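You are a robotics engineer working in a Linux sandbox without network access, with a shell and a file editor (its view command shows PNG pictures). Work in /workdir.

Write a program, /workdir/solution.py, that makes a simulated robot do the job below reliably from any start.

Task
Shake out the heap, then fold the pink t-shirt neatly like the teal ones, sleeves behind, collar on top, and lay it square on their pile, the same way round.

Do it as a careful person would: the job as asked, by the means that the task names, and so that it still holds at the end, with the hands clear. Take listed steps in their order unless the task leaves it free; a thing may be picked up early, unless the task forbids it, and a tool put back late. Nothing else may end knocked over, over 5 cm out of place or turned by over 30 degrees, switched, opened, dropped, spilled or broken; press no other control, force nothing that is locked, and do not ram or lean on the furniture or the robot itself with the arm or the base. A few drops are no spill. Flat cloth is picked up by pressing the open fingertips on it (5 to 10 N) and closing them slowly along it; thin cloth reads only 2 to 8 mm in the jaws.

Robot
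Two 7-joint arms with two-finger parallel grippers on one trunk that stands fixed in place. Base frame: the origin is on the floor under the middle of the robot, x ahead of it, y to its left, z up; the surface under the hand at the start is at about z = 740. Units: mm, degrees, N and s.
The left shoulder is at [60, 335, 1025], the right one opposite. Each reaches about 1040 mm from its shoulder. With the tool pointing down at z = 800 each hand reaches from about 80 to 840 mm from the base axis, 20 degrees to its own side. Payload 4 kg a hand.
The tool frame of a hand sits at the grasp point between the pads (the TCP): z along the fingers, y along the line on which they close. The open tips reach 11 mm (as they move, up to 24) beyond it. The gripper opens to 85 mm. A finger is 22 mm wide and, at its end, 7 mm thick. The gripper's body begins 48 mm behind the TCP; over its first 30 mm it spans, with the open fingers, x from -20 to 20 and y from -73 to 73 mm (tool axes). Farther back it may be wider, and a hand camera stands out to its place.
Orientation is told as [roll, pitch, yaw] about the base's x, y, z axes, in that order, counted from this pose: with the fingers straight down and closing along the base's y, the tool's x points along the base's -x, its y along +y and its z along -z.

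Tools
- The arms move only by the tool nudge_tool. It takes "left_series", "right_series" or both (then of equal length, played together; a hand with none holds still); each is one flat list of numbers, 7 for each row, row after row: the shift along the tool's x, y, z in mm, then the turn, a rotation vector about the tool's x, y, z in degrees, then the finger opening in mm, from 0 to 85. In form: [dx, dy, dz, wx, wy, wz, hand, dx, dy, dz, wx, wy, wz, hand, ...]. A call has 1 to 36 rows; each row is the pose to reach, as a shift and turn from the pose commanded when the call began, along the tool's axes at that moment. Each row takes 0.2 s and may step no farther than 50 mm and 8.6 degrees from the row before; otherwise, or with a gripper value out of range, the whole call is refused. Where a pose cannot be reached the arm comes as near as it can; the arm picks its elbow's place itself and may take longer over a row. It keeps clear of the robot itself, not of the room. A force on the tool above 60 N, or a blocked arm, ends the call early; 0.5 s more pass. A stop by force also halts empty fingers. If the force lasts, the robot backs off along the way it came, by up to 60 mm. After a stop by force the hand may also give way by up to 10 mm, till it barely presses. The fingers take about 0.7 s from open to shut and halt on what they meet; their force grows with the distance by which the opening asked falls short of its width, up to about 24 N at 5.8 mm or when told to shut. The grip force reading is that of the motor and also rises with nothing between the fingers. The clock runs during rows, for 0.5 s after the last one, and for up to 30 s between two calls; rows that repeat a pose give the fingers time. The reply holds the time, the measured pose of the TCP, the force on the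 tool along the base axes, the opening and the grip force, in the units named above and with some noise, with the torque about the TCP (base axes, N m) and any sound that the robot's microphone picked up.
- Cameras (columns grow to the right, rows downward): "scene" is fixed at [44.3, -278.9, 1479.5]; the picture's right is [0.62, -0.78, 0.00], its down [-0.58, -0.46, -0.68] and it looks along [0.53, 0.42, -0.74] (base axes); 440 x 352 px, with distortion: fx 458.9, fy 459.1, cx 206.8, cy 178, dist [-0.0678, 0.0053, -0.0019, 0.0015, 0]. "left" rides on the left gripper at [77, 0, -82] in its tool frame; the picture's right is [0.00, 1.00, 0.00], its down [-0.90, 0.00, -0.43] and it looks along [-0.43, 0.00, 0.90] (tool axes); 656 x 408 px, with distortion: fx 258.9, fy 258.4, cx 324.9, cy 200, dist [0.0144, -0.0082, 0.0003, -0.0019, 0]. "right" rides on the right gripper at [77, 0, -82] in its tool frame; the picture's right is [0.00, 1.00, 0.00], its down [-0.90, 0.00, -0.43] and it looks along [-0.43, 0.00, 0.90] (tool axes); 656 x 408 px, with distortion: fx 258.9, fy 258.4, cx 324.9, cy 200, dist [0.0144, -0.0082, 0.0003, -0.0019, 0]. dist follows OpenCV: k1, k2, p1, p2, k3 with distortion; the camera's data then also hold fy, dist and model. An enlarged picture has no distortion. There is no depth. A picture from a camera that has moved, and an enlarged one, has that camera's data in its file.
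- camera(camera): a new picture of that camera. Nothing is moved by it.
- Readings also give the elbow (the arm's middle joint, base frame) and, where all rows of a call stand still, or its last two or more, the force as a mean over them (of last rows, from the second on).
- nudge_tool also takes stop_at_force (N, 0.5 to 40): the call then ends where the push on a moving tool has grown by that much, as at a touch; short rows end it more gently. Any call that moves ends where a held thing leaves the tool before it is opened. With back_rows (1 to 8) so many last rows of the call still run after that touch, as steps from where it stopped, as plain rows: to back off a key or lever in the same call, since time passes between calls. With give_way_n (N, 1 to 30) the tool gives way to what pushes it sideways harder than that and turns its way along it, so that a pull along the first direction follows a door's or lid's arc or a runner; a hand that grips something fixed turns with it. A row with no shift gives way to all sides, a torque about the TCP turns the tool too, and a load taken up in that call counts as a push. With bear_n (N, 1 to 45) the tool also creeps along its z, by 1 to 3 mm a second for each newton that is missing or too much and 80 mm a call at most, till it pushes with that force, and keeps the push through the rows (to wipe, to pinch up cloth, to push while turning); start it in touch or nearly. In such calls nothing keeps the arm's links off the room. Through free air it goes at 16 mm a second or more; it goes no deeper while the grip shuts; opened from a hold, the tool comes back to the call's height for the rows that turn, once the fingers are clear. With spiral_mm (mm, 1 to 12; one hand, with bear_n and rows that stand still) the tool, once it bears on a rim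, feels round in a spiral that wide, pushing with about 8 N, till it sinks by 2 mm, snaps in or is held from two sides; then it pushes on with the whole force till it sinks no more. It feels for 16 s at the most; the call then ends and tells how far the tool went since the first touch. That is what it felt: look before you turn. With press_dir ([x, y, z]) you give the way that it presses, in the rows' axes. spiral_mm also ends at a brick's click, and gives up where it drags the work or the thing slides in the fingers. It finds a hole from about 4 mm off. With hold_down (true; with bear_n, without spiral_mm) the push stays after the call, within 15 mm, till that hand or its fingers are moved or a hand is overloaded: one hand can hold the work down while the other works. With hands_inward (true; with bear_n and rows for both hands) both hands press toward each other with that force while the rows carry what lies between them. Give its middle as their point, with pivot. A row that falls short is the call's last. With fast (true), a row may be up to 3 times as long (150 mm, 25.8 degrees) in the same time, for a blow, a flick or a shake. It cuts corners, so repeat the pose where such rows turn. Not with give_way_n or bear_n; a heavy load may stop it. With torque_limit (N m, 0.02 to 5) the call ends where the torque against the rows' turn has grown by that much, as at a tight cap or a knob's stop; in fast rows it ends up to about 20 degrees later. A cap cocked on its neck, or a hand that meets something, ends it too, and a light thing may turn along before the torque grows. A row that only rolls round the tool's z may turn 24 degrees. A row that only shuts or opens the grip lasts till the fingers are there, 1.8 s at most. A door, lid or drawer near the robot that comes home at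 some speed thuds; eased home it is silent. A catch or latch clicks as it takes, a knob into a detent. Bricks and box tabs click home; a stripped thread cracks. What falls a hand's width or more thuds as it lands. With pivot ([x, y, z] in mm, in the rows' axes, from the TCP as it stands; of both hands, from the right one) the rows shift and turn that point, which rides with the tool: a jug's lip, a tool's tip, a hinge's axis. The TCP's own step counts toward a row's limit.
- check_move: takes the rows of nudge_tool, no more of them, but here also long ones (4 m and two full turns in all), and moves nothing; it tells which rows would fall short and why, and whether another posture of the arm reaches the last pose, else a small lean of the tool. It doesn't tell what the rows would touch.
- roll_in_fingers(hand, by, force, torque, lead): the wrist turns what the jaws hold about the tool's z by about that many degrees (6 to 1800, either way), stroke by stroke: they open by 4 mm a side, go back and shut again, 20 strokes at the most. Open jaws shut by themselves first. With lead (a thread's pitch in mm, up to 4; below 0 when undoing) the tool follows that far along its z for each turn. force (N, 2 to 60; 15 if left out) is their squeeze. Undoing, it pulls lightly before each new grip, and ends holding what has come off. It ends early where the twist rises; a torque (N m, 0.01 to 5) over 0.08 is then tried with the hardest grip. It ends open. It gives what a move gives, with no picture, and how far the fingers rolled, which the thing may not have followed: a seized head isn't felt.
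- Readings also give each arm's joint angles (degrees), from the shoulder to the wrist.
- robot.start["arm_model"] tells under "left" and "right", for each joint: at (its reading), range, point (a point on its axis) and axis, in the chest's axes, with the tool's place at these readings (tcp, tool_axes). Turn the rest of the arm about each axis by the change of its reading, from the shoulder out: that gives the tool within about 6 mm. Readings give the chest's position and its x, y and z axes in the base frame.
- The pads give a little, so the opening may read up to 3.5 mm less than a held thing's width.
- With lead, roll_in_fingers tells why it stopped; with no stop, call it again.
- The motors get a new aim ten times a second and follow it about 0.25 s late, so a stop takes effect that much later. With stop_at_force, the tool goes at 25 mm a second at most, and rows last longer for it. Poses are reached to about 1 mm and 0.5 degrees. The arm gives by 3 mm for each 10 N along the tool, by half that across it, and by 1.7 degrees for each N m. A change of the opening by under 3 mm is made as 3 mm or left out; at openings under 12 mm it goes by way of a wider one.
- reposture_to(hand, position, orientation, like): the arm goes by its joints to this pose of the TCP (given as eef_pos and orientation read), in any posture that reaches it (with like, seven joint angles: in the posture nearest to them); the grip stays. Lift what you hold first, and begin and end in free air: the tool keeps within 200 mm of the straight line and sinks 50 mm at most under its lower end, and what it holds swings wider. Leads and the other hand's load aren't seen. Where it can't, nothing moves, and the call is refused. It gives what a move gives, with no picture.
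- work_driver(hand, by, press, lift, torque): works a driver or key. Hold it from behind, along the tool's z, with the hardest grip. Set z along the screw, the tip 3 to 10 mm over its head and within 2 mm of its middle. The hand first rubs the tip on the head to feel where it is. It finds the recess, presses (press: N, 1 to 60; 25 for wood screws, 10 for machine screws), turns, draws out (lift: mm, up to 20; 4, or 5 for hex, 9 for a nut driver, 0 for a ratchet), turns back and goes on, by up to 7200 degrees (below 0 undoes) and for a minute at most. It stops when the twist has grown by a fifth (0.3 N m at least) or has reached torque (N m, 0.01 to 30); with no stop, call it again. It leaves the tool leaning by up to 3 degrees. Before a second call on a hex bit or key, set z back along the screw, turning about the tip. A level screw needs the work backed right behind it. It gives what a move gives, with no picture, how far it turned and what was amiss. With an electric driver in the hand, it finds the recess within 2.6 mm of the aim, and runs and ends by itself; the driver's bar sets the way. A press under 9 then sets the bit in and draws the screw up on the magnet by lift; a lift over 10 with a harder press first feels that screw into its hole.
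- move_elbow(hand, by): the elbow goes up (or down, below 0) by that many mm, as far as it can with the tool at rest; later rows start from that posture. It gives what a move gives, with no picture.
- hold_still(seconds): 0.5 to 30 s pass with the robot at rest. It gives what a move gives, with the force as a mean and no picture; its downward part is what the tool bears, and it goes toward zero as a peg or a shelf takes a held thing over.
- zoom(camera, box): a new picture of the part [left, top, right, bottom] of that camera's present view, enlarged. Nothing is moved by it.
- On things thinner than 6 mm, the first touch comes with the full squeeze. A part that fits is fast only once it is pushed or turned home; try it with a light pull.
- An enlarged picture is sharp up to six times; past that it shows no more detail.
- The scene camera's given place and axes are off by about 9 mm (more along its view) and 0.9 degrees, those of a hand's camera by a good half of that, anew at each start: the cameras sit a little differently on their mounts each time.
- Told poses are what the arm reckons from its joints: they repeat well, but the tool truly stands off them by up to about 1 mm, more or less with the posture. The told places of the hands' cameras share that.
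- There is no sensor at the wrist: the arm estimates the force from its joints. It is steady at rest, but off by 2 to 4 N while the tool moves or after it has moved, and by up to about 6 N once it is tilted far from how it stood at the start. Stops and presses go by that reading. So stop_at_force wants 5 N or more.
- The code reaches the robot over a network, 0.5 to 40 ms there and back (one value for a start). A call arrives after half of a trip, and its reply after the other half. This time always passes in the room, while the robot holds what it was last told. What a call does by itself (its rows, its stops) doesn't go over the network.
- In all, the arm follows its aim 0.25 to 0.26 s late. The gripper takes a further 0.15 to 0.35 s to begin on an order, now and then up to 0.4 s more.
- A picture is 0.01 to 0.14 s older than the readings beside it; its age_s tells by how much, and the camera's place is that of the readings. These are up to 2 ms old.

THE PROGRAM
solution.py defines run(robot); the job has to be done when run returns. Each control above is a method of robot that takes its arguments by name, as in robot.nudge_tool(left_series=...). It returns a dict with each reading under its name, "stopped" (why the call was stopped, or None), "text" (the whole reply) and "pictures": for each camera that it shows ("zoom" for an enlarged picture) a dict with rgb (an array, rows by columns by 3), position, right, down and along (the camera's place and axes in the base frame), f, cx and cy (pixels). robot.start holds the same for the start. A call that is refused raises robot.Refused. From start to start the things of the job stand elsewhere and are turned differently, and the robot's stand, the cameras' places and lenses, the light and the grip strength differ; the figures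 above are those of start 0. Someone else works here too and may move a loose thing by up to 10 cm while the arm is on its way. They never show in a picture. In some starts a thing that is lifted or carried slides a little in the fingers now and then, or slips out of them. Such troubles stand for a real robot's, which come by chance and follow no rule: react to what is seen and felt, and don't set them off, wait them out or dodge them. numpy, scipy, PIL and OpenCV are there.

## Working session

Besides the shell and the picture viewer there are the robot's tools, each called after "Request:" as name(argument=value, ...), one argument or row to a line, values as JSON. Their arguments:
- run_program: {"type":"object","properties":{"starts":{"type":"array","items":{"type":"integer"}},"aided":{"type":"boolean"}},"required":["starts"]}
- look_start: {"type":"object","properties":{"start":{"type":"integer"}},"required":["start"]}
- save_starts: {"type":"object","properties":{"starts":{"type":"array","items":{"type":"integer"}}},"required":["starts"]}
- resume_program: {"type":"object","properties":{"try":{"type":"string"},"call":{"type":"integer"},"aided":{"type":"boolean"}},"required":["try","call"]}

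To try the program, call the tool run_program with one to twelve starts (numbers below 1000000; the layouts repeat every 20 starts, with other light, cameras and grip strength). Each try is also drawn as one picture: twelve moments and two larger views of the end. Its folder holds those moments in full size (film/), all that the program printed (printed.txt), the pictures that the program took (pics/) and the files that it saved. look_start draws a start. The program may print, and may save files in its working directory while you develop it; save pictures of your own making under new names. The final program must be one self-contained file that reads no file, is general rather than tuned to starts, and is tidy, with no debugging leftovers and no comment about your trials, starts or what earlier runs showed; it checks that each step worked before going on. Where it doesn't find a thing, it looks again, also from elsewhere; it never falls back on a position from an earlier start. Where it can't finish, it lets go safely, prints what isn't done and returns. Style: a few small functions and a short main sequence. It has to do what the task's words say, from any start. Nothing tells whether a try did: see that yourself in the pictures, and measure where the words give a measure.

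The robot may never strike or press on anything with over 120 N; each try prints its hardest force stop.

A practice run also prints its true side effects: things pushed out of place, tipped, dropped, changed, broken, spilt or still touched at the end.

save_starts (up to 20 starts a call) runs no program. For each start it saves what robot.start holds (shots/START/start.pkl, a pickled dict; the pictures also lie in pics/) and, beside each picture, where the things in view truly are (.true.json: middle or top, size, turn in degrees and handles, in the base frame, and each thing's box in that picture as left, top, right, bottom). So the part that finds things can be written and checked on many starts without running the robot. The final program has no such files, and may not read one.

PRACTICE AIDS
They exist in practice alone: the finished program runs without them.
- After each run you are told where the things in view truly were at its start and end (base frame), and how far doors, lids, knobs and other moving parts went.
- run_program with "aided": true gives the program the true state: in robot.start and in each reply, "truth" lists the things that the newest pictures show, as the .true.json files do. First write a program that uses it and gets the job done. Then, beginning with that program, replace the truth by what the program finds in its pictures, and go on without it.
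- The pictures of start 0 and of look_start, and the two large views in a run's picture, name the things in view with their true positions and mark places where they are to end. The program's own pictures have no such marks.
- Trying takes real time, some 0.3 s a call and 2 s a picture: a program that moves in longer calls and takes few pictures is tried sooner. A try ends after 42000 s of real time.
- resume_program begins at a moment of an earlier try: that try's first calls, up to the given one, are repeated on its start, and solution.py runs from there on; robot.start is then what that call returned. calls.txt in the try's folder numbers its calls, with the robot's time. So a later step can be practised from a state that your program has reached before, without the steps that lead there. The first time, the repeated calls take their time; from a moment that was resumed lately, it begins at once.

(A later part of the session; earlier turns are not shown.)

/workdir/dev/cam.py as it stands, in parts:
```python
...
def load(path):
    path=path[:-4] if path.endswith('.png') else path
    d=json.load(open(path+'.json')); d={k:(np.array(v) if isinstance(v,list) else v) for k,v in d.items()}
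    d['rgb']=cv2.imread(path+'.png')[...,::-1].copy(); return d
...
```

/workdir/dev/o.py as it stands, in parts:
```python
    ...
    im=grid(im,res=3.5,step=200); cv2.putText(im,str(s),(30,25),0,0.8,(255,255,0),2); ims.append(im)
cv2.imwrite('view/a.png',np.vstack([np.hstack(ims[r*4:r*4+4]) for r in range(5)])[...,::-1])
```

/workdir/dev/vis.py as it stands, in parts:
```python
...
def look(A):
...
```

Request:
run_program(
  starts=[0,1,2,3,4,5,6,7,8,9,10,11],
  aided=true,
)

```text
start 0: the program ran to its end; ended at 88 s after 39 calls; force stops 0; side effects: none; picture: runs/005_start0/film.png
truly, at the start (base frame, mm): pink t-shirt middle [443.0, 0.0, 768.0], its own corners (two of the hem, then the upper outer ends) [[466.0, -62.0, 742.0], [518.0, 13.0, 742.0], [522.0, 54.0, 741.0], [403.0, -85.0, 741.0]], the middle of its top edge [401.0, 92.0, 742.0], 20% lying open; folded teal t-shirt middle [403.0, 333.0, 779.0], turned -85.0 degrees; folded teal t-shirt middle [415.0, 340.0, 758.0], turned -87.0 degrees; ironing pad middle [408.0, 338.0, 744.0], turned -86.0 degrees; washing tub middle [635.0, -333.0, 780.0], turned 172.0 degrees
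truly, at the end (base frame, mm): pink t-shirt middle [645.0, 158.0, 750.0], its own corners (two of the hem, then the upper outer ends) [[794.0, -66.0, 763.0], [546.0, -35.0, 753.0], [518.0, 231.0, 769.0], [593.0, 178.0, 741.0]], the middle of its top edge [590.0, 326.0, 767.0], 54% lying open; folded teal t-shirt middle [403.0, 333.0, 779.0], turned -85.0 degrees; folded teal t-shirt middle [415.0, 340.0, 758.0], turned -87.0 degrees

start 1: the program ran to its end; ended at 89 s after 39 calls; force stops 0; side effects: none; picture: runs/005_start1/film.png
truly, at the start (base frame, mm): pink t-shirt middle [440.0, -101.0, 768.0], its own corners (two of the hem, then the upper outer ends) [[450.0, -165.0, 742.0], [517.0, -103.0, 742.0], [530.0, -64.0, 741.0], [384.0, -175.0, 741.0]], the middle of its top edge [418.0, -1.0, 742.0], 21% lying open; folded teal t-shirt middle [417.0, 257.0, 779.0], turned -84.0 degrees; folded teal t-shirt middle [429.0, 265.0, 758.0], turned -87.0 degrees; ironing pad middle [421.0, 262.0, 744.0], turned -86.0 degrees; washing tub middle [674.0, -431.0, 780.0], turned 176.0 degrees
truly, at the end (base frame, mm): pink t-shirt middle [661.0, 165.0, 756.0], its own corners (two of the hem, then the upper outer ends) [[731.0, -11.0, 783.0], [713.0, -8.0, 760.0], [539.0, 235.0, 758.0], [563.0, 245.0, 758.0]], the middle of its top edge [669.0, 302.0, 764.0], 29% lying open; folded teal t-shirt middle [417.0, 257.0, 779.0], turned -84.0 degrees; folded teal t-shirt middle [429.0, 265.0, 758.0], turned -87.0 degrees; ironing pad middle [421.0, 262.0, 744.0], turned -86.0 degrees

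start 2: the program ran to its end; ended at 98 s after 39 calls; force stops 0; side effects: none; picture: runs/005_start2/film.png
truly, at the start (base frame, mm): pink t-shirt middle [533.0, -48.0, 768.0], its own corners (two of the hem, then the upper outer ends) [[493.0, -100.0, 742.0], [584.0, -105.0, 742.0], [620.0, -87.0, 741.0], [440.0, -58.0, 741.0]], the middle of its top edge [589.0, 37.0, 742.0], 20% lying open; folded teal t-shirt middle [461.0, 344.0, 779.0], turned -96.0 degrees; folded teal t-shirt middle [471.0, 342.0, 758.0], turned -98.0 degrees; ironing pad middle [466.0, 348.0, 744.0], turned -97.0 degrees
truly, at the end (base frame, mm): pink t-shirt middle [633.0, 141.0, 752.0], its own corners (two of the hem, then the upper outer ends) [[663.0, 335.0, 762.0], [582.0, 171.0, 742.0], [698.0, -58.0, 750.0], [467.0, 163.0, 743.0]], the middle of its top edge [630.0, -13.0, 742.0], 44% lying open; folded teal t-shirt middle [461.0, 344.0, 779.0], turned -96.0 degrees; folded teal t-shirt middle [471.0, 342.0, 758.0], turned -98.0 degrees

start 3: the program ran to its end; ended at 57 s after 39 calls; force stops 0; side effects: none; picture: runs/005_start3/film.png
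truly, at the start (base frame, mm): pink t-shirt middle [435.0, -149.0, 768.0], its own corners (two of the hem, then the upper outer ends) [[412.0, -211.0, 742.0], [501.0, -189.0, 742.0], [531.0, -162.0, 741.0], [349.0, -186.0, 741.0]], the middle of its top edge [465.0, -52.0, 742.0], 21% lying open; folded teal t-shirt middle [447.0, 236.0, 779.0], turned -98.0 degrees; folded teal t-shirt middle [457.0, 232.0, 758.0], turned -101.0 degrees; washing tub middle [653.0, -472.0, 780.0], turned -176.0 degrees; ironing pad middle [452.0, 240.0, 744.0], turned -99.0 degrees
truly, at the end (base frame, mm): pink t-shirt middle [479.0, 7.0, 758.0], its own corners (two of the hem, then the upper outer ends) [[483.0, -76.0, 741.0], [491.0, -153.0, 742.0], [593.0, 52.0, 742.0], [566.0, 46.0, 745.0]], the middle of its top edge [506.0, 137.0, 794.0], 32% lying open; folded teal t-shirt middle [447.0, 236.0, 779.0], turned -98.0 degrees; folded teal t-shirt middle [457.0, 232.0, 758.0], turned -101.0 degrees; ironing pad middle [452.0, 240.0, 744.0], turned -99.0 degrees

start 4: the program ran to its end; ended at 84 s after 39 calls; force stops 0; side effects: none; picture: runs/005_start4/film.png
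truly, at the start (base frame, mm): pink t-shirt middle [430.0, -37.0, 768.0], its own corners (two of the hem, then the upper outer ends) [[365.0, -27.0, 742.0], [405.0, -110.0, 742.0], [438.0, -133.0, 741.0], [375.0, 39.0, 741.0]], the middle of its top edge [531.0, -45.0, 742.0], 20% lying open; washing tub middle [634.0, -388.0, 780.0], turned -172.0 degrees; folded teal t-shirt middle [416.0, 388.0, 779.0], turned -95.0 degrees; folded teal t-shirt middle [425.0, 386.0, 758.0], turned -98.0 degrees; ironing pad middle [421.0, 392.0, 744.0], turned -96.0 degrees
truly, at the end (base frame, mm): pink t-shirt middle [617.0, -15.0, 765.0], its own corners (two of the hem, then the upper outer ends) [[708.0, -39.0, 742.0], [597.0, -25.0, 742.0], [566.0, -41.0, 741.0], [712.0, -7.0, 759.0]], the middle of its top edge [640.0, 38.0, 754.0], 22% lying open

start 5: the program ran to its end; ended at 88 s after 39 calls; force stops 0; side effects: none; picture: runs/005_start5/film.png
truly, at the start (base frame, mm): pink t-shirt middle [489.0, 21.0, 768.0], its own corners (two of the hem, then the upper outer ends) [[479.0, 86.0, 742.0], [412.0, 22.0, 742.0], [401.0, -17.0, 741.0], [545.0, 96.0, 741.0]], the middle of its top edge [513.0, -78.0, 742.0], 20% lying open; folded teal t-shirt middle [419.0, 442.0, 779.0], turned -78.0 degrees; folded teal t-shirt middle [430.0, 454.0, 758.0], turned -81.0 degrees; ironing pad middle [423.0, 447.0, 744.0], turned -79.0 degrees
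truly, at the end (base frame, mm): pink t-shirt middle [669.0, 171.0, 754.0], its own corners (two of the hem, then the upper outer ends) [[673.0, 278.0, 742.0], [680.0, 241.0, 742.0], [764.0, -78.0, 751.0], [642.0, 368.0, 755.0]], the middle of its top edge [754.0, 162.0, 742.0], 34% lying open

start 6: the program ran to its end; ended at 82 s after 39 calls; force stops 0; side effects: none; picture: runs/005_start6/film.png
truly, at the start (base frame, mm): pink t-shirt middle [499.0, -47.0, 768.0], its own corners (two of the hem, then the upper outer ends) [[554.0, -81.0, 742.0], [550.0, 11.0, 742.0], [529.0, 45.0, 741.0], [518.0, -138.0, 741.0]], the middle of its top edge [409.0, 1.0, 742.0], 20% lying open; folded teal t-shirt middle [480.0, 283.0, 779.0], turned -85.0 degrees; folded teal t-shirt middle [492.0, 290.0, 758.0], turned -87.0 degrees; ironing pad middle [485.0, 288.0, 744.0], turned -86.0 degrees; washing tub middle [692.0, -397.0, 780.0], turned -180.0 degrees
truly, at the end (base frame, mm): pink t-shirt middle [671.0, 121.0, 763.0], its own corners (two of the hem, then the upper outer ends) [[568.0, 162.0, 742.0], [654.0, 210.0, 752.0], [577.0, 37.0, 751.0], [729.0, 166.0, 742.0]], the middle of its top edge [706.0, -12.0, 742.0], 27% lying open; folded teal t-shirt middle [480.0, 283.0, 779.0], turned -85.0 degrees; folded teal t-shirt middle [492.0, 290.0, 758.0], turned -87.0 degrees; ironing pad middle [485.0, 288.0, 744.0], turned -86.0 degrees

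start 7: the program ran to its end; ended at 90 s after 39 calls; force stops 0; side effects: none; picture: runs/005_start7/film.png
truly, at the start (base frame, mm): pink t-shirt middle [479.0, 12.0, 768.0], its own corners (two of the hem, then the upper outer ends) [[414.0, 15.0, 742.0], [462.0, -63.0, 742.0], [497.0, -83.0, 741.0], [418.0, 82.0, 741.0]], the middle of its top edge [581.0, 14.0, 742.0], 20% lying open; folded teal t-shirt middle [448.0, 325.0, 779.0], turned -68.0 degrees; washing tub middle [694.0, -333.0, 780.0], turned -174.0 degrees; folded teal t-shirt middle [456.0, 333.0, 758.0], turned -71.0 degrees; ironing pad middle [451.0, 331.0, 744.0], turned -69.0 degrees
truly, at the end (base frame, mm): pink t-shirt middle [662.0, 99.0, 748.0], its own corners (two of the hem, then the upper outer ends) [[604.0, 357.0, 745.0], [565.0, 131.0, 742.0], [791.0, -51.0, 768.0], [472.0, 171.0, 741.0]], the middle of its top edge [608.0, -52.0, 742.0], 52% lying open; folded teal t-shirt middle [448.0, 325.0, 779.0], turned -68.0 degrees; folded teal t-shirt middle [456.0, 333.0, 758.0], turned -71.0 degrees; ironing pad middle [451.0, 331.0, 744.0], turned -69.0 degrees

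start 8: the program ran to its end; ended at 65 s after 39 calls; force stops 0; side effects: none; picture: runs/005_start8/film.png
truly, at the start (base frame, mm): pink t-shirt middle [435.0, -99.0, 768.0], its own corners (two of the hem, then the upper outer ends) [[409.0, -160.0, 742.0], [499.0, -141.0, 742.0], [530.0, -115.0, 741.0], [348.0, -133.0, 741.0]], the middle of its top edge [468.0, -3.0, 742.0], 20% lying open; washing tub middle [692.0, -431.0, 780.0], turned 174.0 degrees; folded teal t-shirt middle [422.0, 273.0, 779.0], turned -77.0 degrees; folded teal t-shirt middle [433.0, 285.0, 758.0], turned -80.0 degrees; ironing pad middle [426.0, 279.0, 744.0], turned -78.0 degrees
truly, at the end (base frame, mm): pink t-shirt middle [465.0, 77.0, 766.0], its own corners (two of the hem, then the upper outer ends) [[444.0, -32.0, 742.0], [478.0, 126.0, 741.0], [550.0, 105.0, 745.0], [371.0, 58.0, 755.0]], the middle of its top edge [422.0, 190.0, 804.0], 25% lying open; folded teal t-shirt middle [422.0, 273.0, 779.0], turned -77.0 degrees; folded teal t-shirt middle [433.0, 285.0, 758.0], turned -80.0 degrees; ironing pad middle [426.0, 279.0, 744.0], turned -78.0 degrees

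start 9: the program ran to its end; ended at 86 s after 39 calls; force stops 0; side effects: none; picture: runs/005_start9/film.png
truly, at the start (base frame, mm): pink t-shirt middle [484.0, 19.0, 768.0], its own corners (two of the hem, then the upper outer ends) [[442.0, 69.0, 742.0], [417.0, -19.0, 742.0], [427.0, -58.0, 741.0], [493.0, 112.0, 741.0]], the middle of its top edge [555.0, -54.0, 742.0], 20% lying open; folded teal t-shirt middle [444.0, 331.0, 779.0], turned -120.0 degrees; folded teal t-shirt middle [453.0, 334.0, 758.0], turned -123.0 degrees; ironing pad middle [451.0, 333.0, 744.0], turned -122.0 degrees; washing tub middle [687.0, -342.0, 780.0], turned 178.0 degrees
truly, at the end (base frame, mm): pink t-shirt middle [688.0, 73.0, 758.0], its own corners (two of the hem, then the upper outer ends) [[757.0, -17.0, 807.0], [698.0, -51.0, 757.0], [682.0, -56.0, 777.0], [673.0, 295.0, 746.0]], the middle of its top edge [656.0, 79.0, 767.0], 28% lying open; folded teal t-shirt middle [444.0, 331.0, 779.0], turned -120.0 degrees; folded teal t-shirt middle [453.0, 334.0, 758.0], turned -123.0 degrees

start 10: the program ran to its end; ended at 84 s after 39 calls; force stops 0; side effects: none; picture: runs/005_start10/film.png
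truly, at the start (base frame, mm): pink t-shirt middle [429.0, -90.0, 768.0], its own corners (two of the hem, then the upper outer ends) [[364.0, -98.0, 742.0], [424.0, -167.0, 742.0], [463.0, -180.0, 741.0], [357.0, -31.0, 741.0]], the middle of its top edge [529.0, -71.0, 742.0], 20% lying open; folded teal t-shirt middle [431.0, 280.0, 779.0], turned -99.0 degrees; folded teal t-shirt middle [441.0, 277.0, 758.0], turned -101.0 degrees; ironing pad middle [437.0, 284.0, 744.0], turned -100.0 degrees; washing tub middle [683.0, -444.0, 780.0], turned 179.0 degrees
truly, at the end (base frame, mm): pink t-shirt middle [662.0, 87.0, 753.0], its own corners (two of the hem, then the upper outer ends) [[638.0, 333.0, 748.0], [540.0, 64.0, 755.0], [730.0, -141.0, 756.0], [499.0, 151.0, 756.0]], the middle of its top edge [676.0, -30.0, 742.0], 38% lying open; folded teal t-shirt middle [431.0, 280.0, 779.0], turned -99.0 degrees; folded teal t-shirt middle [441.0, 277.0, 758.0], turned -101.0 degrees; ironing pad middle [437.0, 284.0, 744.0], turned -100.0 degrees

start 11: the program ran to its end; ended at 91 s after 39 calls; force stops 0; side effects: none; picture: runs/005_start11/film.png
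truly, at the start (base frame, mm): pink t-shirt middle [536.0, -80.0, 768.0], its own corners (two of the hem, then the upper outer ends) [[502.0, -23.0, 742.0], [463.0, -106.0, 742.0], [466.0, -147.0, 741.0], [560.0, 10.0, 741.0]], the middle of its top edge [593.0, -164.0, 742.0], 20% lying open; folded teal t-shirt middle [497.0, 285.0, 779.0], turned -94.0 degrees; folded teal t-shirt middle [507.0, 284.0, 758.0], turned -97.0 degrees; ironing pad middle [503.0, 289.0, 744.0], turned -96.0 degrees
truly, at the end (base frame, mm): pink t-shirt middle [658.0, 115.0, 753.0], its own corners (two of the hem, then the upper outer ends) [[719.0, -110.0, 754.0], [569.0, 57.0, 757.0], [677.0, 340.0, 741.0], [586.0, -68.0, 742.0]], the middle of its top edge [549.0, 172.0, 777.0], 44% lying open; folded teal t-shirt middle [488.0, 284.0, 779.0], turned -94.0 degrees; folded teal t-shirt middle [498.0, 283.0, 758.0], turned -96.0 degrees; ironing pad middle [503.0, 289.0, 744.0], turned -96.0 degrees
```

```bash
cd /workdir; cut -c1-230 runs/005_start0/log.txt | sed 's/\.0\b//g'; grep -l -i "NOT ARR" runs/005*/log.txt; cat > dev/looks.py <<'E'
import sys,glob,cv2,numpy as np,re
run=sys.argv[1]; sc=float(sys.argv[2]); sel=sys.argv[3].split(','); per=int(sys.argv[4]) if len(sys.argv)>4 else 2
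only=sys.argv[5].split(',') if len(sys.argv)>5 else None
rows=[]
for d in sorted(glob.glob(f'runs/{run}_*'),key=lambda d:int(re.findall(r'start(\d+)',d)[0])):
    s=re.findall(r'start(\d+)',d)[0]
    if only and s not in only: continue
    r=[]
    for k in sel:
        fs=sorted(glob.glob(f'{d}/look*.png'),key=lambda f:int(re.findall(r'look(\d+)',f)[0]))
        f=(fs[int(k)] if -int(k)<=len(fs) else '') if k.startswith('-') else f'{d}/look{k}.png' if k.isdigit() else f'{d}/{k}.png'
        im=cv2.imread(f) if glob.glob(f) else None
        if im is None: im=np.zeros((10,10,3),np.uint8)
        im=cv2.resize(im,None,fx=sc,fy=sc,interpolation=cv2.INTER_AREA); cv2.putText(im,f'{s}:{k}',(2,12),0,0.45,(255,255,255),1); r.append(im)
    rows.append(r)
H=max(i.shape[0] for r in rows for i in r);W=max(i.shape[1] for r in rows for i in r)
rows=[np.hstack([np.pad(i,((0,H-i.shape[0]),(0,W-i.shape[1]),(0,0))) for i in r]) for r in rows]
while len(rows)%per: rows.append(np.zeros_like(rows[0]))
cv2.imwrite('view/a.png',np.vstack([np.hstack(rows[i:i+per]) for i in range(0,len(rows),per)]))
E
python3 dev/looks.py 005 0.75 2,3,4 2
```

```text
  rows 1 real 1 dt 1.4 clock 1.4  ('l', [449.7, 130.6, 1149.7], 85.3, [0.1, -0.7, 0.1]) ('r', [449.8, -130.8, 1149.8], 85.3, [0.5, 0.3, -0.6])
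    {'centre': [443, 0, 768], 'top_z': 813, 'own_corners': [[466, -62, 742], [518, 13, 742], [522, 54, 741], [403, -85, 741]], 'lies_open': 0.2, 'neck': [401, 92, 742]}
tip [517.19308357  61.83861671] [0.73208602 0.6812122 ]
  rows 4 real 2 dt 2.5 clock 3.9  ('l', [518.3, 62.1, 840.5], 50.7, [0.9, 0.9, -0.4]) ('r', [429.5, -359.7, 1100], 85.3, [1.8, -0.4, -0.2])
  rows 2 real 29 dt 0.9 clock 4.8  ('l', [517.6, 61.9, 762.8], 50.7, [0.2, -0.4, 1.1])
  rows 6 real 196 dt 7.5 clock 12.3  ('l', [517.2, 62.1, 765.6], 4.4, [-0.5, -0.5, 3.2])
  rows 9 real 56 dt 3.1 clock 15.4  ('l', [601, 30.4, 1340.4], 4.4, [0.5, 1.1, -0.9])
  rows 6 real 23 dt 1.8 clock 17.2  ('l', [600.2, 30.3, 1338.9], 4.4, [-1.3, -0.5, -2.5])
    {'centre': [608, 20, 1086], 'top_z': 1346, 'own_corners': [[636, -19, 856], [628, 61, 1025], [611, 26, 1325], [547, 34, 887]], 'lies_open': 0.1, 'neck': [646, 75, 1105]}
  rows 14 real 73 dt 4.4 clock 21.6  ('l', [270.8, 28.8, 790.5], 4.4, [2.4, 1.1, -1.3])
  rows 4 real 37 dt 1.9 clock 23.5  ('l', [271.1, 29.4, 910.3], 50.4, [0.3, -0.6, -0.4])
  rows 8 real 6 dt 4.5 clock 28  ('l', [450.3, 129.5, 1150.5], 85.3, [0.4, 1.1, 1.7]) ('r', [449.8, -130, 1149.9], 85.3, [-0.7, -2.1, -0.2])
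    {'centre': [528, 19, 753], 'top_z': 784, 'own_corners': [[748, -72, 742], [593, 90, 744], [259, 38, 741], [701, 52, 749]], 'lies_open': 0.42, 'neck': [490, 130, 743]}
tip [736.22346369 -61.11731844] [1. 0.]
  rows 8 real 2 dt 3.3 clock 31.3  ('l', [429.4, 359.8, 1100.6], 85.3, [-0.2, -1.5, 0.4]) ('r', [737.8, -60.2, 845], 49.9, [0.3, -1.3, 3.7])
  rows 2 real 5 dt 0.9 clock 32.2  ('r', [736.3, -61.4, 763.7], 49.9, [0.6, -0.3, 6.4])
  rows 6 real 189 dt 8.5 clock 40.7  ('r', [736, -59, 767.2], 3.9, [-1.9, -0.6, 3.7])
  rows 7 real 94 dt 2.8 clock 43.5  ('r', [600.3, 30.3, 1338.6], 3.9, [3, 0.9, 0])
  rows 6 real 68 dt 2 clock 45.5  ('r', [600.2, 29.6, 1339.6], 3.9, [0.4, 0, 1.5])
    {'centre': [585, 37, 1043], 'top_z': 1338, 'own_corners': [[619, 37, 1325], [660, -17, 1062], [529, 70, 824], [583, -20, 977]], 'lies_open': 0.11, 'neck': [591, 111, 886]}
  rows 14 real 210 dt 5.8 clock 51.3  ('r', [270.3, 31, 789.8], 3.9, [0.3, -1.4, 0])
  rows 4 real 67 dt 2.1 clock 53.4  ('r', [269.8, 30.5, 910.5], 49.9, [0.3, -1.7, -0.8])
  rows 8 real 4 dt 4.4 clock 57.8  ('l', [450.3, 130.2, 1150.3], 85.3, [0.5, 0.6, 0.5]) ('r', [449.3, -129.4, 1150.1], 85.3, [1.2, -1.2, -0.1])
    {'centre': [487, 25, 752], 'top_z': 789, 'own_corners': [[246, 8, 784], [500, 34, 767], [564, 102, 744], [544, -56, 741]], 'lies_open': 0.34, 'neck': [651, 70, 744]}
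tips [658.86681716  43.02031603] [258.81978799  23.40636042]
  rows 9 real 4 dt 4 clock 61.8  ('l', [660.5, 42.6, 843.5], 50.4, [-0.6, 0.5, 1]) ('r', [258.5, 24.3, 839.7], 50.4, [-0.4, -1.2, -0.4])
  rows 2 real 18 dt 0.9 clock 62.7  ('l', [659.3, 43.4, 762.2], 50.4, [-1.1, 1.7, 3.7]) ('r', [258.9, 23.8, 762.5], 50.4, [0.4, -2.9, 0])
  rows 6 real 424 dt 8.9 clock 71.6  ('l', [659, 42.7, 765.6], 2.9, [1.6, -0.7, 3.3]) ('r', [259, 24.4, 765.2], 6.5, [0.4, -0.8, 4])
  rows 9 real 169 dt 3.8 clock 75.4  ('l', [500.3, 230, 1170.1], 3.1, [0.1, -2.6, -0.2]) ('r', [499.4, -170.2, 1169.6], 6, [-0.6, 0.6, 0.1])
    {'centre': [495, 60, 1088], 'top_z': 1182, 'own_corners': [[513, -187, 1173], [497, -108, 947], [458, 228, 951], [521, 106, 1031]], 'lies_open': 0.16, 'neck': [505, 241, 1139]}
  rows 2 real 62 dt 1.8 clock 77.2 stopped in row 1 (right hand): the force on the tool changed by as much as was asked; the commanded pose now lies on the row's line, as far along as the tool got ('l', [499.9, 247.3, 1170.2], 3.6
  NOT ARRIVED
    {'centre': [498, 53, 1096], 'top_z': 1183, 'own_corners': [[512, -203, 1173], [462, -106, 963], [468, 225, 955], [535, 78, 1034]], 'lies_open': 0.17, 'neck': [504, 254, 1138]}
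width 423.70093382421953
  rows 5 real 83 dt 2.3 clock 79.5  ('l', [501, 242.6, 1169.5], 3.6, [1.1, -2.5, 1.4]) ('r', [500.4, -184.1, 1169.4], 6, [-0.5, 1, 0.7])
    {'centre': [517, 53, 1097], 'top_z': 1182, 'own_corners': [[513, -201, 1172], [618, -91, 1009], [560, 224, 964], [548, 82, 1030]], 'lies_open': 0.27, 'neck': [505, 249, 1137]}
  rows 14 real 137 dt 3.5 clock 83  ('l', [635.8, 335.1, 800.9], 3.6, [0.6, -3.6, 0.7]) ('r', [743.8, -79.3, 798], 6, [-2.2, 3.2, -0.5])
  rows 4 real 110 dt 3 clock 86  ('l', [635.6, 337, 919.4], 49.7, [0.5, 1.2, 0.9]) ('r', [745.9, -81.7, 917.6], 50.4, [-0.4, -1.2, 0])
  rows 4 real 2 dt 1.9 clock 87.9  ('l', [449.6, 132.3, 1148.8], 85.3, [1.4, 0.7, 0.8]) ('r', [450.8, -132.7, 1147], 85.3, [0.4, -1.3, 0.4])
    {'centre': [645, 158, 750], 'top_z': 784, 'own_corners': [[794, -66, 763], [546, -35, 753], [518, 231, 769], [593, 178, 741]], 'lies_open': 0.54, 'neck': [590, 326, 767]}
runs/005_start0/log.txt
runs/005_start1/log.txt
runs/005_start10/log.txt
runs/005_start11/log.txt
runs/005_start2/log.txt
runs/005_start3/log.txt
runs/005_start4/log.txt
runs/005_start5/log.txt
runs/005_start6/log.txt
runs/005_start7/log.txt
runs/005_start8/log.txt
runs/005_start9/log.txt
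```

View /workdir/view/a.png

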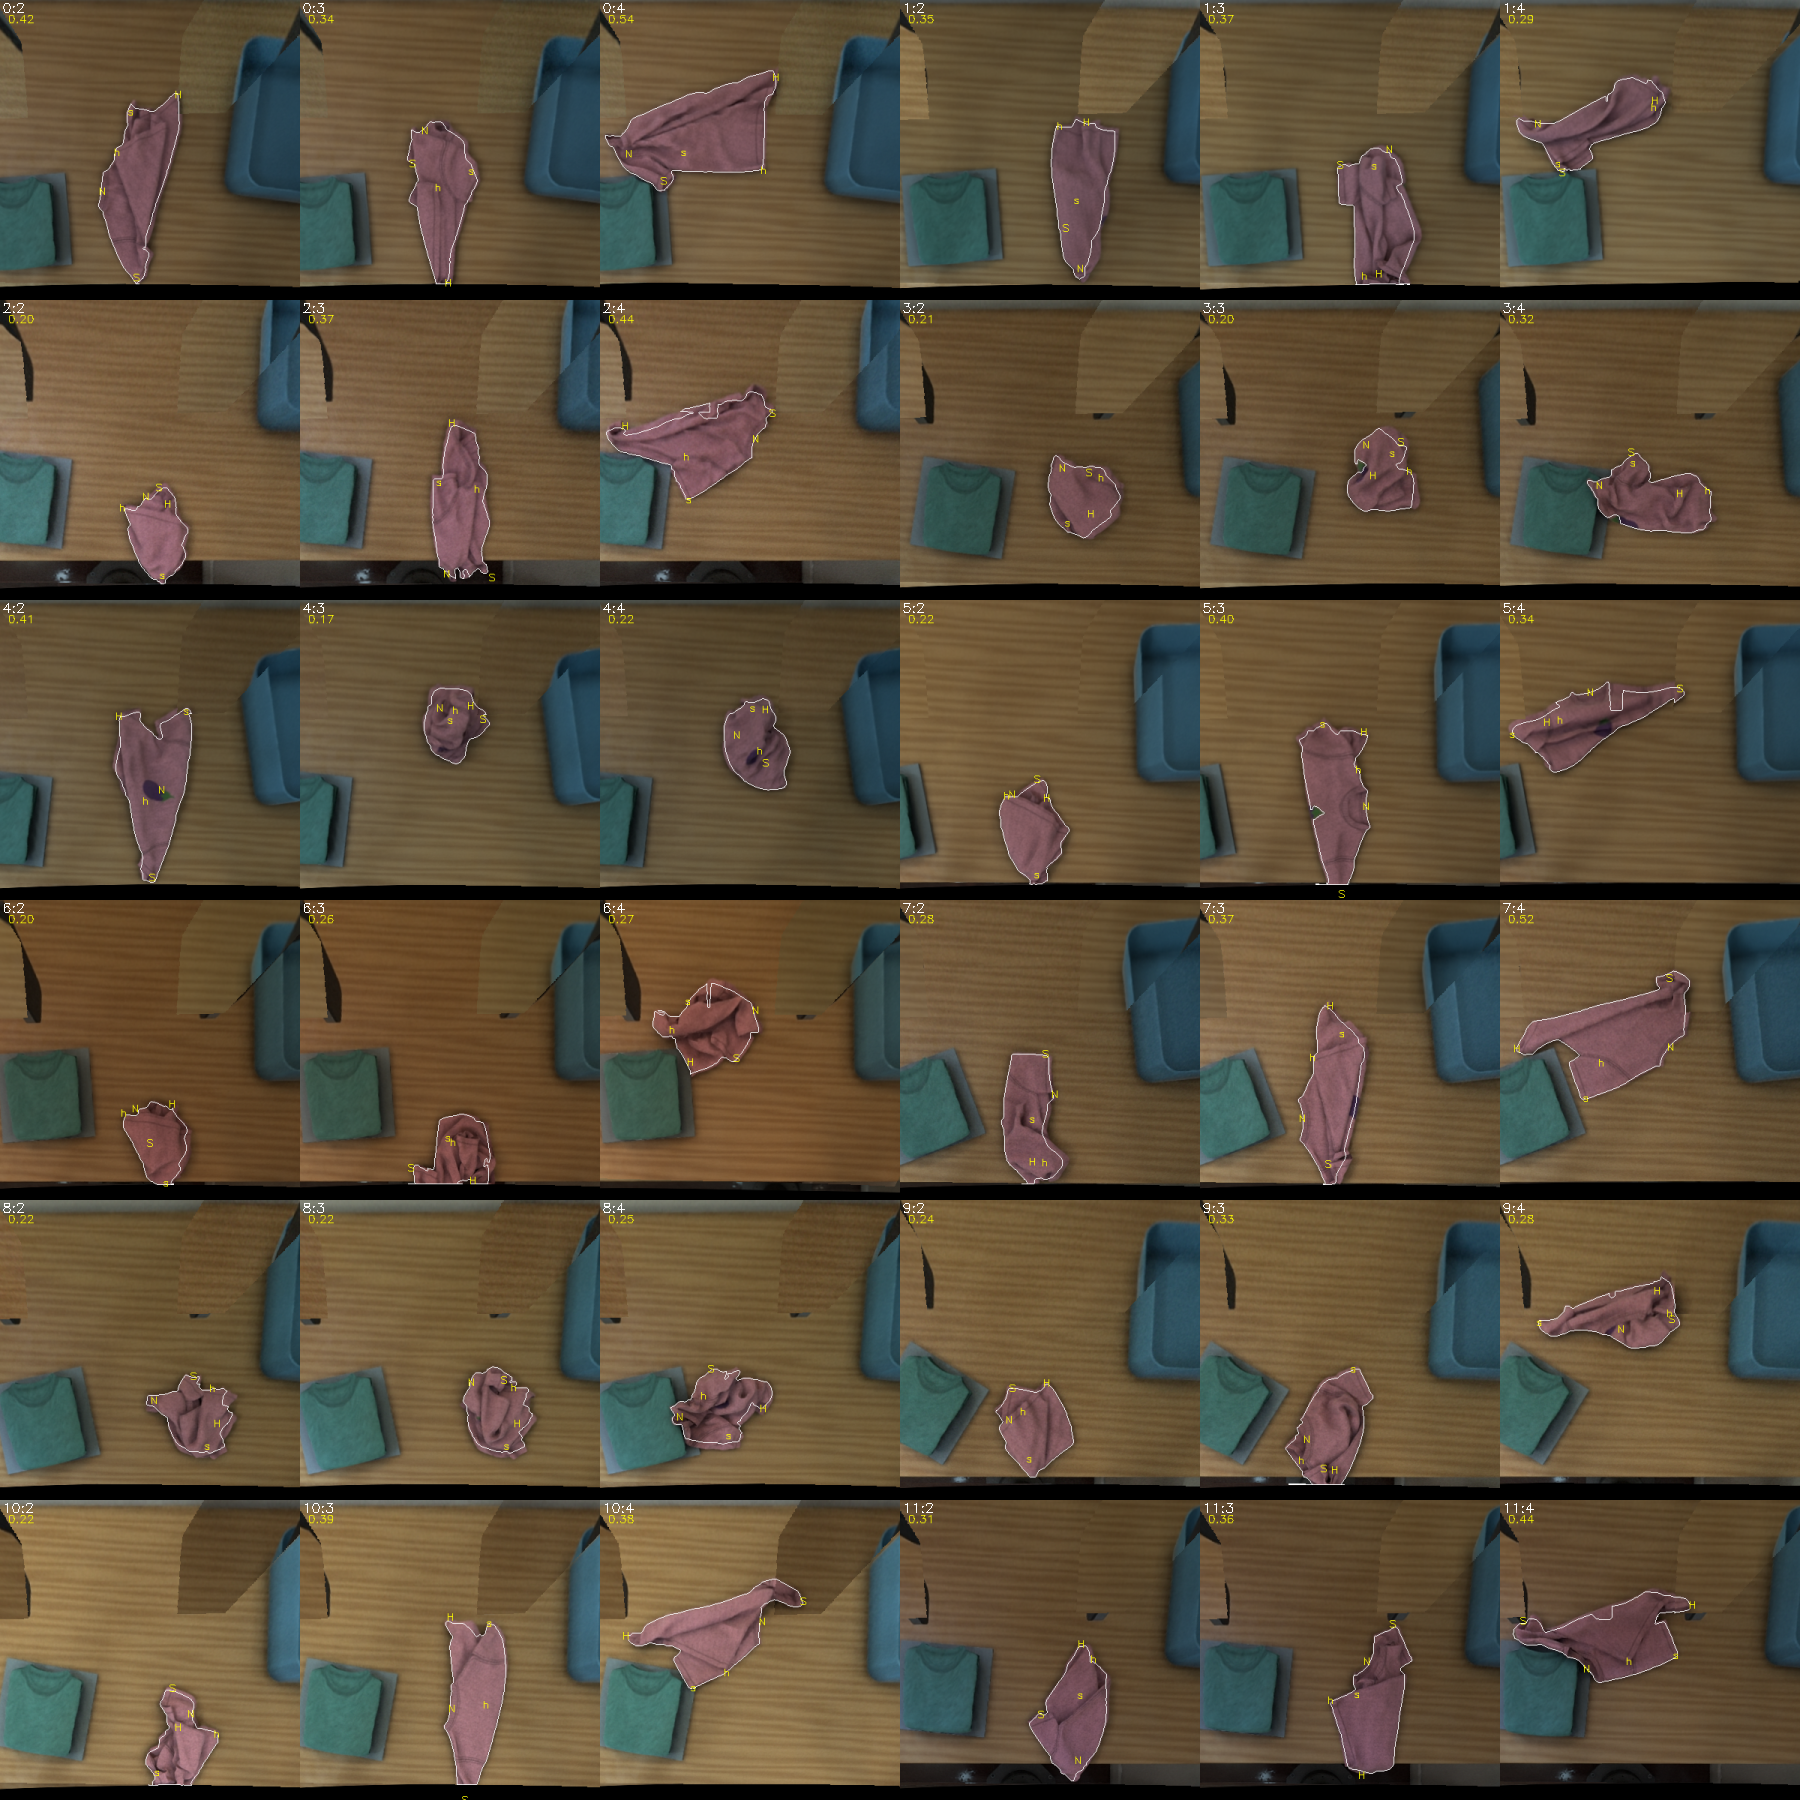

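```bash
cd /workdir; for s in 0 1 2 3 4 5 6 7 8 9 10 11; do d=runs/005_start$s; echo $s $(stat -c %y $d/look1.png | cut -c12-19) $(stat -c %y $d/look4.png | cut -c12-19) $(grep -o "real [0-9]*" $d/log.txt | cut -c6- | tr '\n' ' '); done; for s in 3 4 8 2; do echo == $s; grep -v centre runs/005_start$s/log.txt | cut -c1-200 | sed 's/\.[0-9]\b//g' | sed -n 2,16p; done
```

```text
0 22:49:06 23:23:46 1 2 29 196 56 23 73 37 6 2 5 189 94 68 210 67 4 4 18 424 169 62 83 137 110 2
1 22:49:10 23:33:09 1 3 26 235 61 47 124 25 3 3 7 373 84 82 152 95 4 4 27 528 194 100 112 198 129 14
2 22:49:03 23:35:01 1 3 39 280 71 57 221 90 19 4 20 154 97 75 205 101 11 5 18 800 139 79 77 101 78 2
3 22:49:01 23:18:47 2 2 44 282 39 14 13 33 6 1 15 94 60 86 40 83 9 1 129 348 134 115 77 64 83 1
4 22:49:26 23:14:38 1 3 18 125 81 49 79 32 3 2 5 124 62 52 10 2 5 28 118 335 96 77 58 51 84 3
5 22:49:36 23:31:40 2 2 20 249 80 62 89 46 4 3 14 303 123 58 177 81 5 5 19 430 237 78 109 183 130 3
6 22:49:39 23:39:38 1 2 57 137 61 38 112 45 3 3 34 416 138 122 205 91 101 160 108 576 218 43 114 136 55 11
7 22:49:39 23:29:38 1 3 22 133 85 58 134 40 6 2 8 347 154 58 175 61 4 5 18 519 162 65 91 150 77 3
8 22:49:04 23:24:59 1 1 39 499 19 24 1 2 1 1 22 443 107 40 35 70 20 2 85 243 133 119 73 68 74 20
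9 22:49:01 23:35:42 1 2 38 246 67 53 79 40 10 3 7 395 118 76 216 93 3 6 31 570 204 103 140 162 107 21
10 22:49:35 23:31:09 1 2 21 286 87 38 86 102 4 3 60 399 99 63 159 36 4 4 37 417 156 78 88 164 89 2
11 22:49:36 23:31:03 2 2 53 116 84 52 92 28 4 3 7 204 88 88 249 75 52 4 29 603 171 83 97 163 126 3
== 3
tip [470.19014085 -54.8943662 ] [0.58135314 0.81365136]
  rows 7 real 2 dt 2 clock 4  right hand out of reach, approached as far as the arm can: row 1 (row 1: joint 6, 7 at its end (1 is at the shoulder); short by 20 mm and 10 degrees) ('l', [447
  NOT ARRIVED
  rows 9 real 44 dt 2 clock 6  ('r', [470, -56, 769], 52, [-3, -2, 18])
  rows 6 real 282 dt 8 clock 14  ('r', [472, -57, 771], 5, [-0, -4, 18])
  rows 10 real 39 dt 2 clock 17  right hand out of reach, approached as far as the arm can: row 3 (row 3: joint 6, 7 at its end (1 is at the shoulder); short by 35 mm and 13 degrees) ('r', [47
  NOT ARRIVED
  rows 8 real 14 dt 0 clock 17  right hand out of reach, approached as far as the arm can: row 1 (row 1: joint 6, 7 at its end (1 is at the shoulder); short by 99 mm and 0 degrees) ('r', [479.
  NOT ARRIVED
  rows 19 real 13 dt 0 clock 18  right hand out of reach, approached as far as the arm can: row 1 (row 1: joint 6, 7 at its end (1 is at the shoulder); short by 50 mm and 0 degrees) ('r', [485
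  NOT ARRIVED
  rows 4 real 33 dt 1 clock 20  right hand out of reach, approached as far as the arm can: row 2 (row 2: joint 6, 7 at its end (1 is at the shoulder); short by 30 mm and 0 degrees) ('r', [485.
  NOT ARRIVED
  rows 2 real 6 dt 1 clock 22  ('l', [449, 132, 1150], 85, [0, -2, -1]) ('r', [450, -128, 1149], 85, [-0, 0, -1])
tip [567.25454545 -24       ] [1. 0.]
== 4
tip [ 446.75581395 -128.03488372] [ 0.3498899  -0.93679083]
  rows 4 real 3 dt 2 clock 3  ('l', [430, 360, 1099], 85, [0, -2, -0]) ('r', [446, -128, 840], 50, [1, -0, 1])
  rows 2 real 18 dt 0 clock 4  ('r', [448, -127, 762], 50, [1, -0, 3])
  rows 6 real 125 dt 4 clock 8  ('r', [448, -127, 766], 4, [1, -0, 4])
  rows 8 real 81 dt 3 clock 11  ('r', [600, -7, 1339], 4, [0, -3, 0])
  rows 6 real 49 dt 2 clock 14  ('r', [599, -7, 1339], 4, [0, -1, 0])
  rows 14 real 79 dt 4 clock 18  ('r', [270, -7, 789], 4, [1, 0, 0])
  rows 4 real 32 dt 1 clock 20  ('r', [270, -6, 910], 50, [1, -0, 1])
  rows 8 real 3 dt 3 clock 24  ('l', [449, 129, 1149], 85, [0, 0, 0]) ('r', [450, -130, 1150], 85, [-0, 0, 0])
tip [692.85267857 -27.30803571] [1. 0.]
  rows 8 real 2 dt 3 clock 27  ('l', [429, 359, 1099], 85, [-0, -2, -0]) ('r', [694, -26, 843], 50, [0, -0, 2])
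  rows 2 real 5 dt 0 clock 28  ('r', [694, -26, 764], 50, [0, -0, 2])
  rows 6 real 124 dt 8 clock 36  ('r', [694, -27, 765], 0, [1, -1, 3])
  rows 7 real 62 dt 2 clock 38 stopped in row 7 (right hand): the held thing left the tool; the commanded pose is now the measured one ('r', [599, -6, 1340], 0, [1, -2, -0])
  NOT ARRIVED
== 8
tip [ 398.37719298 -172.21929825] [-0.20848741 -0.97802505]
  rows 6 real 1 dt 1 clock 3  right hand out of reach, approached as far as the arm can: row 1 (row 1: joint 6, 7 at its end (1 is at the shoulder); short by 5 mm and 3 degrees) ('l', [445, 
  NOT ARRIVED
  rows 8 real 39 dt 2 clock 5  ('r', [399, -171, 768], 53, [1, 4, 15])
  rows 6 real 499 dt 17 clock 22  ('r', [398, -173, 767], 21, [0, 0, 10])
  rows 10 real 19 dt 0 clock 23 stopped in row 3 (right hand): the held thing left the tool; the commanded pose is now the measured one ('r', [405, -169, 914], 0, [0, 0, -1])
  NOT ARRIVED
  rows 8 real 24 dt 1 clock 24  right hand out of reach, approached as far as the arm can: row 2 (row 2: joint 6, 7 at its end (1 is at the shoulder); short by 109 mm and 5 degrees) ('r', [458
  NOT ARRIVED
  rows 18 real 1 dt 0 clock 25  right hand out of reach, approached as far as the arm can: row 1 (row 1: joint 6, 7 at its end (1 is at the shoulder); short by 58 mm and 0 degrees) ('r', [460.
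  NOT ARRIVED
  rows 4 real 2 dt 1 clock 26  right hand out of reach, approached as far as the arm can: row 2 (row 2: joint 6, 7 at its end (1 is at the shoulder); short by 36 mm and 0 degrees) ('r', [460
  NOT ARRIVED
  rows 1 real 1 dt 1 clock 28  ('l', [449, 129, 1150], 85, [-0, -0, 1]) ('r', [449, -130, 1150], 85, [0, 1, -2])
tip [ 517.44983819 -105.07443366] [1. 0.]
== 2
tip [444.28387097 -58.07096774] [-0.99617105  0.08742565]
  rows 9 real 3 dt 3 clock 4  ('l', [429, 359, 1100], 85, [1, -0, 0]) ('r', [444, -58, 839], 50, [0, -1, -0])
  rows 2 real 39 dt 0 clock 5  ('r', [445, -56, 766], 50, [0, 0, 5])
  rows 6 real 280 dt 8 clock 13  ('r', [446, -55, 769], 7, [1, 1, 11])
  rows 7 real 71 dt 3 clock 16  ('r', [600, -22, 1340], 7, [1, 1, -0])
  rows 6 real 57 dt 2 clock 18  ('r', [599, -23, 1340], 6, [1, 0, -1])
  rows 14 real 221 dt 6 clock 25  ('r', [270, -23, 790], 6, [1, 0, 0])
  rows 4 real 90 dt 1 clock 26  ('r', [270, -23, 910], 50, [0, 0, -0])
  rows 8 real 19 dt 4 clock 31  ('l', [449, 129, 1150], 85, [0, -0, -0]) ('r', [450, -129, 1150], 85, [1, -0, 0])
tip [482.48208469 -35.07491857] [1. 0.]
  rows 9 real 4 dt 4 clock 35  ('l', [429, 359, 1099], 85, [2, -0, -0]) ('r', [482, -35, 840], 50, [0, -0, -1])
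  rows 2 real 20 dt 0 clock 36  ('r', [483, -35, 763], 50, [-0, 1, 4])
  rows 6 real 154 dt 3 clock 39  ('r', [483, -34, 766], 4, [1, 1, 5])
  rows 7 real 97 dt 2 clock 41  ('r', [600, -22, 1340], 4, [2, 1, -1])
  rows 6 real 75 dt 1 clock 43  ('r', [599, -23, 1339], 4, [1, 2, -1])
```

```bash
cd /workdir; python3 - <<'E'
import pickle
for s in range(20):
    d=pickle.load(open(f'shots/{s}/start.pkl','rb'))
    print(s,*[(d[h+'_orientation'],[round(a) for a in d[h+'_joint angles']]) for h in('left','right')],d['chest position'])
E
head -5 runs/005_start3/log.txt | cut -c1-330; head -5 runs/005_start8/log.txt | cut -c1-330
```

```text
0 ([0.0, 0.0, 0.0], [-1, 18, -37, 85, 11, 81, 144]) ([0.0, 0.0, 0.1], [-6, 20, -45, 86, 14, 80, 141]) [-0.0, 0.1, 1024.8]
1 ([0.0, 0.0, -0.1], [16, 22, -23, 79, 9, 80, 141]) ([-0.1, -0.1, -0.2], [-42, 32, -81, 85, 32, 90, 142]) [-0.2, 0.0, 1024.9]
2 ([0.0, 0.0, 0.1], [-2, 23, -44, 82, 16, 81, 137]) ([0.0, -0.2, 0.1], [-26, 31, -62, 86, 28, 80, 143]) [0.1, 0.0, 1024.7]
3 ([0.0, 0.0, 0.1], [32, 22, -21, 79, 8, 80, 127]) ([0.0, 0.0, 0.1], [29, 12, 58, 92, -10, 81, -149]) [0.1, -0.1, 1024.8]
4 ([0.0, 0.0, 0.1], [0, 15, -32, 83, 8, 84, 148]) ([-0.1, 0.0, 0.1], [-30, 29, -65, 81, 26, 86, 146]) [0.2, 0.1, 1024.9]
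5 ([0.0, 0.0, 0.0], [-3, 25, -30, 80, 12, 78, 153]) ([0.0, 0.0, 0.0], [5, 18, -32, 78, 9, 87, 144]) [0.0, -0.1, 1024.7]
6 ([0.0, 0.1, 0.2], [-17, 18, -55, 82, 14, 87, 143]) ([0.0, 0.0, 0.0], [-44, 32, -83, 86, 32, 90, 143]) [-0.1, -0.2, 1024.9]
7 ([0.0, 0.0, 0.1], [-4, 14, -35, 86, 8, 82, 149]) ([0.0, 0.0, 0.1], [-10, 31, -46, 81, 22, 77, 143]) [0.1, -0.2, 1024.8]
8 ([0.0, 0.0, 0.0], [14, 22, -25, 77, 9, 83, 141]) ([0.0, 0.0, 0.0], [36, 33, 77, 92, -33, 81, -136]) [0.1, 0.1, 1024.7]
9 ([0.0, 0.0, 0.1], [-7, 23, -30, 85, 12, 75, 156]) ([0.0, 0.0, 0.1], [-13, 17, -48, 88, 13, 81, 145]) [0.2, 0.0, 1024.8]
10 ([0.0, 0.0, 0.0], [15, 22, -24, 79, 9, 81, 142]) ([0.2, 0.0, -0.2], [-44, 37, -86, 90, 37, 87, 137]) [-0.1, -0.1, 1024.9]
11 ([0.0, 0.0, 0.2], [7, 20, -30, 84, 10, 79, 142]) ([0.0, -0.1, 0.0], [-45, 28, -80, 82, 28, 92, 148]) [0.0, -0.0, 1024.8]
12 ([0.0, 0.0, 0.1], [-4, 31, -40, 80, 20, 76, 144]) ([0.0, -0.1, -0.1], [121, -34, 82, 89, 34, 95, 142]) [0.0, 0.1, 1024.9]
13 ([0.0, 0.0, 0.1], [-15, 38, -62, 81, 34, 80, 133]) ([0.0, 0.0, 0.0], [-34, 24, -58, 90, 21, 77, 153]) [-0.1, -0.1, 1024.7]
14 ([0.0, 0.0, 0.0], [-2, 28, -34, 78, 16, 78, 148]) ([0.0, 0.0, 0.0], [-22, 28, -54, 84, 23, 79, 146]) [0.2, -0.0, 1024.9]
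15 ([0.0, 0.0, 0.0], [7, 18, -29, 79, 9, 85, 145]) ([0.0, 0.0, 0.0], [-39, 21, -59, 93, 18, 76, 158]) [0.2, -0.1, 1025.1]
16 ([0.0, 0.0, 0.1], [2, 31, -34, 73, 17, 81, 145]) ([0.1, -0.1, 0.0], [-24, 31, -64, 79, 28, 86, 142]) [-0.0, -0.0, 1024.8]
17 ([0.0, 0.0, 0.1], [4, 32, -33, 75, 18, 78, 143]) ([0.1, -0.1, -0.2], [-35, 33, -73, 87, 31, 84, 141]) [-0.0, 0.1, 1024.8]
18 ([-0.3, 0.0, 0.3], [7, 20, -29, 86, 10, 77, 143]) ([0.1, -0.1, 0.0], [-18, 15, -51, 84, 12, 86, 147]) [0.1, 0.1, 1025.0]
19 ([0.0, 0.0, 0.0], [8, 20, -31, 75, 10, 87, 142]) ([0.0, -0.1, 0.0], [-51, 31, -87, 86, 31, 92, 145]) [0.1, 0.1, 1024.7]
  rows 3 real 2 dt 2.5 clock 2.5  ('l', [450.1, 128.7, 1149.8], 85.1, [0.7, 0.4, -2.2]) ('r', [450.2, -131.3, 1149.6], 85.1, [0.7, -0.6, -0.3])
    {'centre': [435.0, -149.0, 768.0], 'top_z': 813.0, 'own_corners': [[412.0, -211.0, 742.0], [501.0, -189.0, 742.0], [531.0, -162.0, 741.0], [349.0, -186.0, 741.0]], 'lies_open': 0.21, 'neck': [465.0, -52.0, 742.0]}
tip [470.19014085 -54.8943662 ] [0.58135314 0.81365136]
  rows 7 real 2 dt 2.0 clock 4.5  right hand out of reach, approached as far as the arm can: row 1 (row 1: joint 6, 7 at its end (1 is at the shoulder); short by 20.0 mm and 10.0 degrees) ('l', [447.2, 167.1, 1141.3], 85.1, [-1.5, -2.7, -0.7]) ('r', [451.6, -124.2, 1127.0], 79.2, [-1.1, 0.3, -1.6])
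  NOT ARRIVED
  rows 3 real 1 dt 1.4 clock 1.4  ('l', [450.0, 130.0, 1150.1], 85.2, [1.5, -0.6, 0.3]) ('r', [448.9, -129.4, 1149.5], 85.2, [0.1, 2.0, -1.8])
    {'centre': [435.0, -99.0, 768.0], 'top_z': 813.0, 'own_corners': [[409.0, -160.0, 742.0], [499.0, -141.0, 742.0], [530.0, -115.0, 741.0], [348.0, -133.0, 741.0]], 'lies_open': 0.2, 'neck': [468.0, -3.0, 742.0]}
tip [ 398.37719298 -172.21929825] [-0.20848741 -0.97802505]
  rows 6 real 1 dt 1.6 clock 3.0  right hand out of reach, approached as far as the arm can: row 1 (row 1: joint 6, 7 at its end (1 is at the shoulder); short by 5.0 mm and 3.0 degrees) ('l', [445.9, 175.5, 1140.2], 85.2, [-0.2, -1.0, 0.1]) ('r', [440.1, -138.6, 1105.0], 78.4, [1.9, 1.4, -0.4])
  NOT ARRIVED
```

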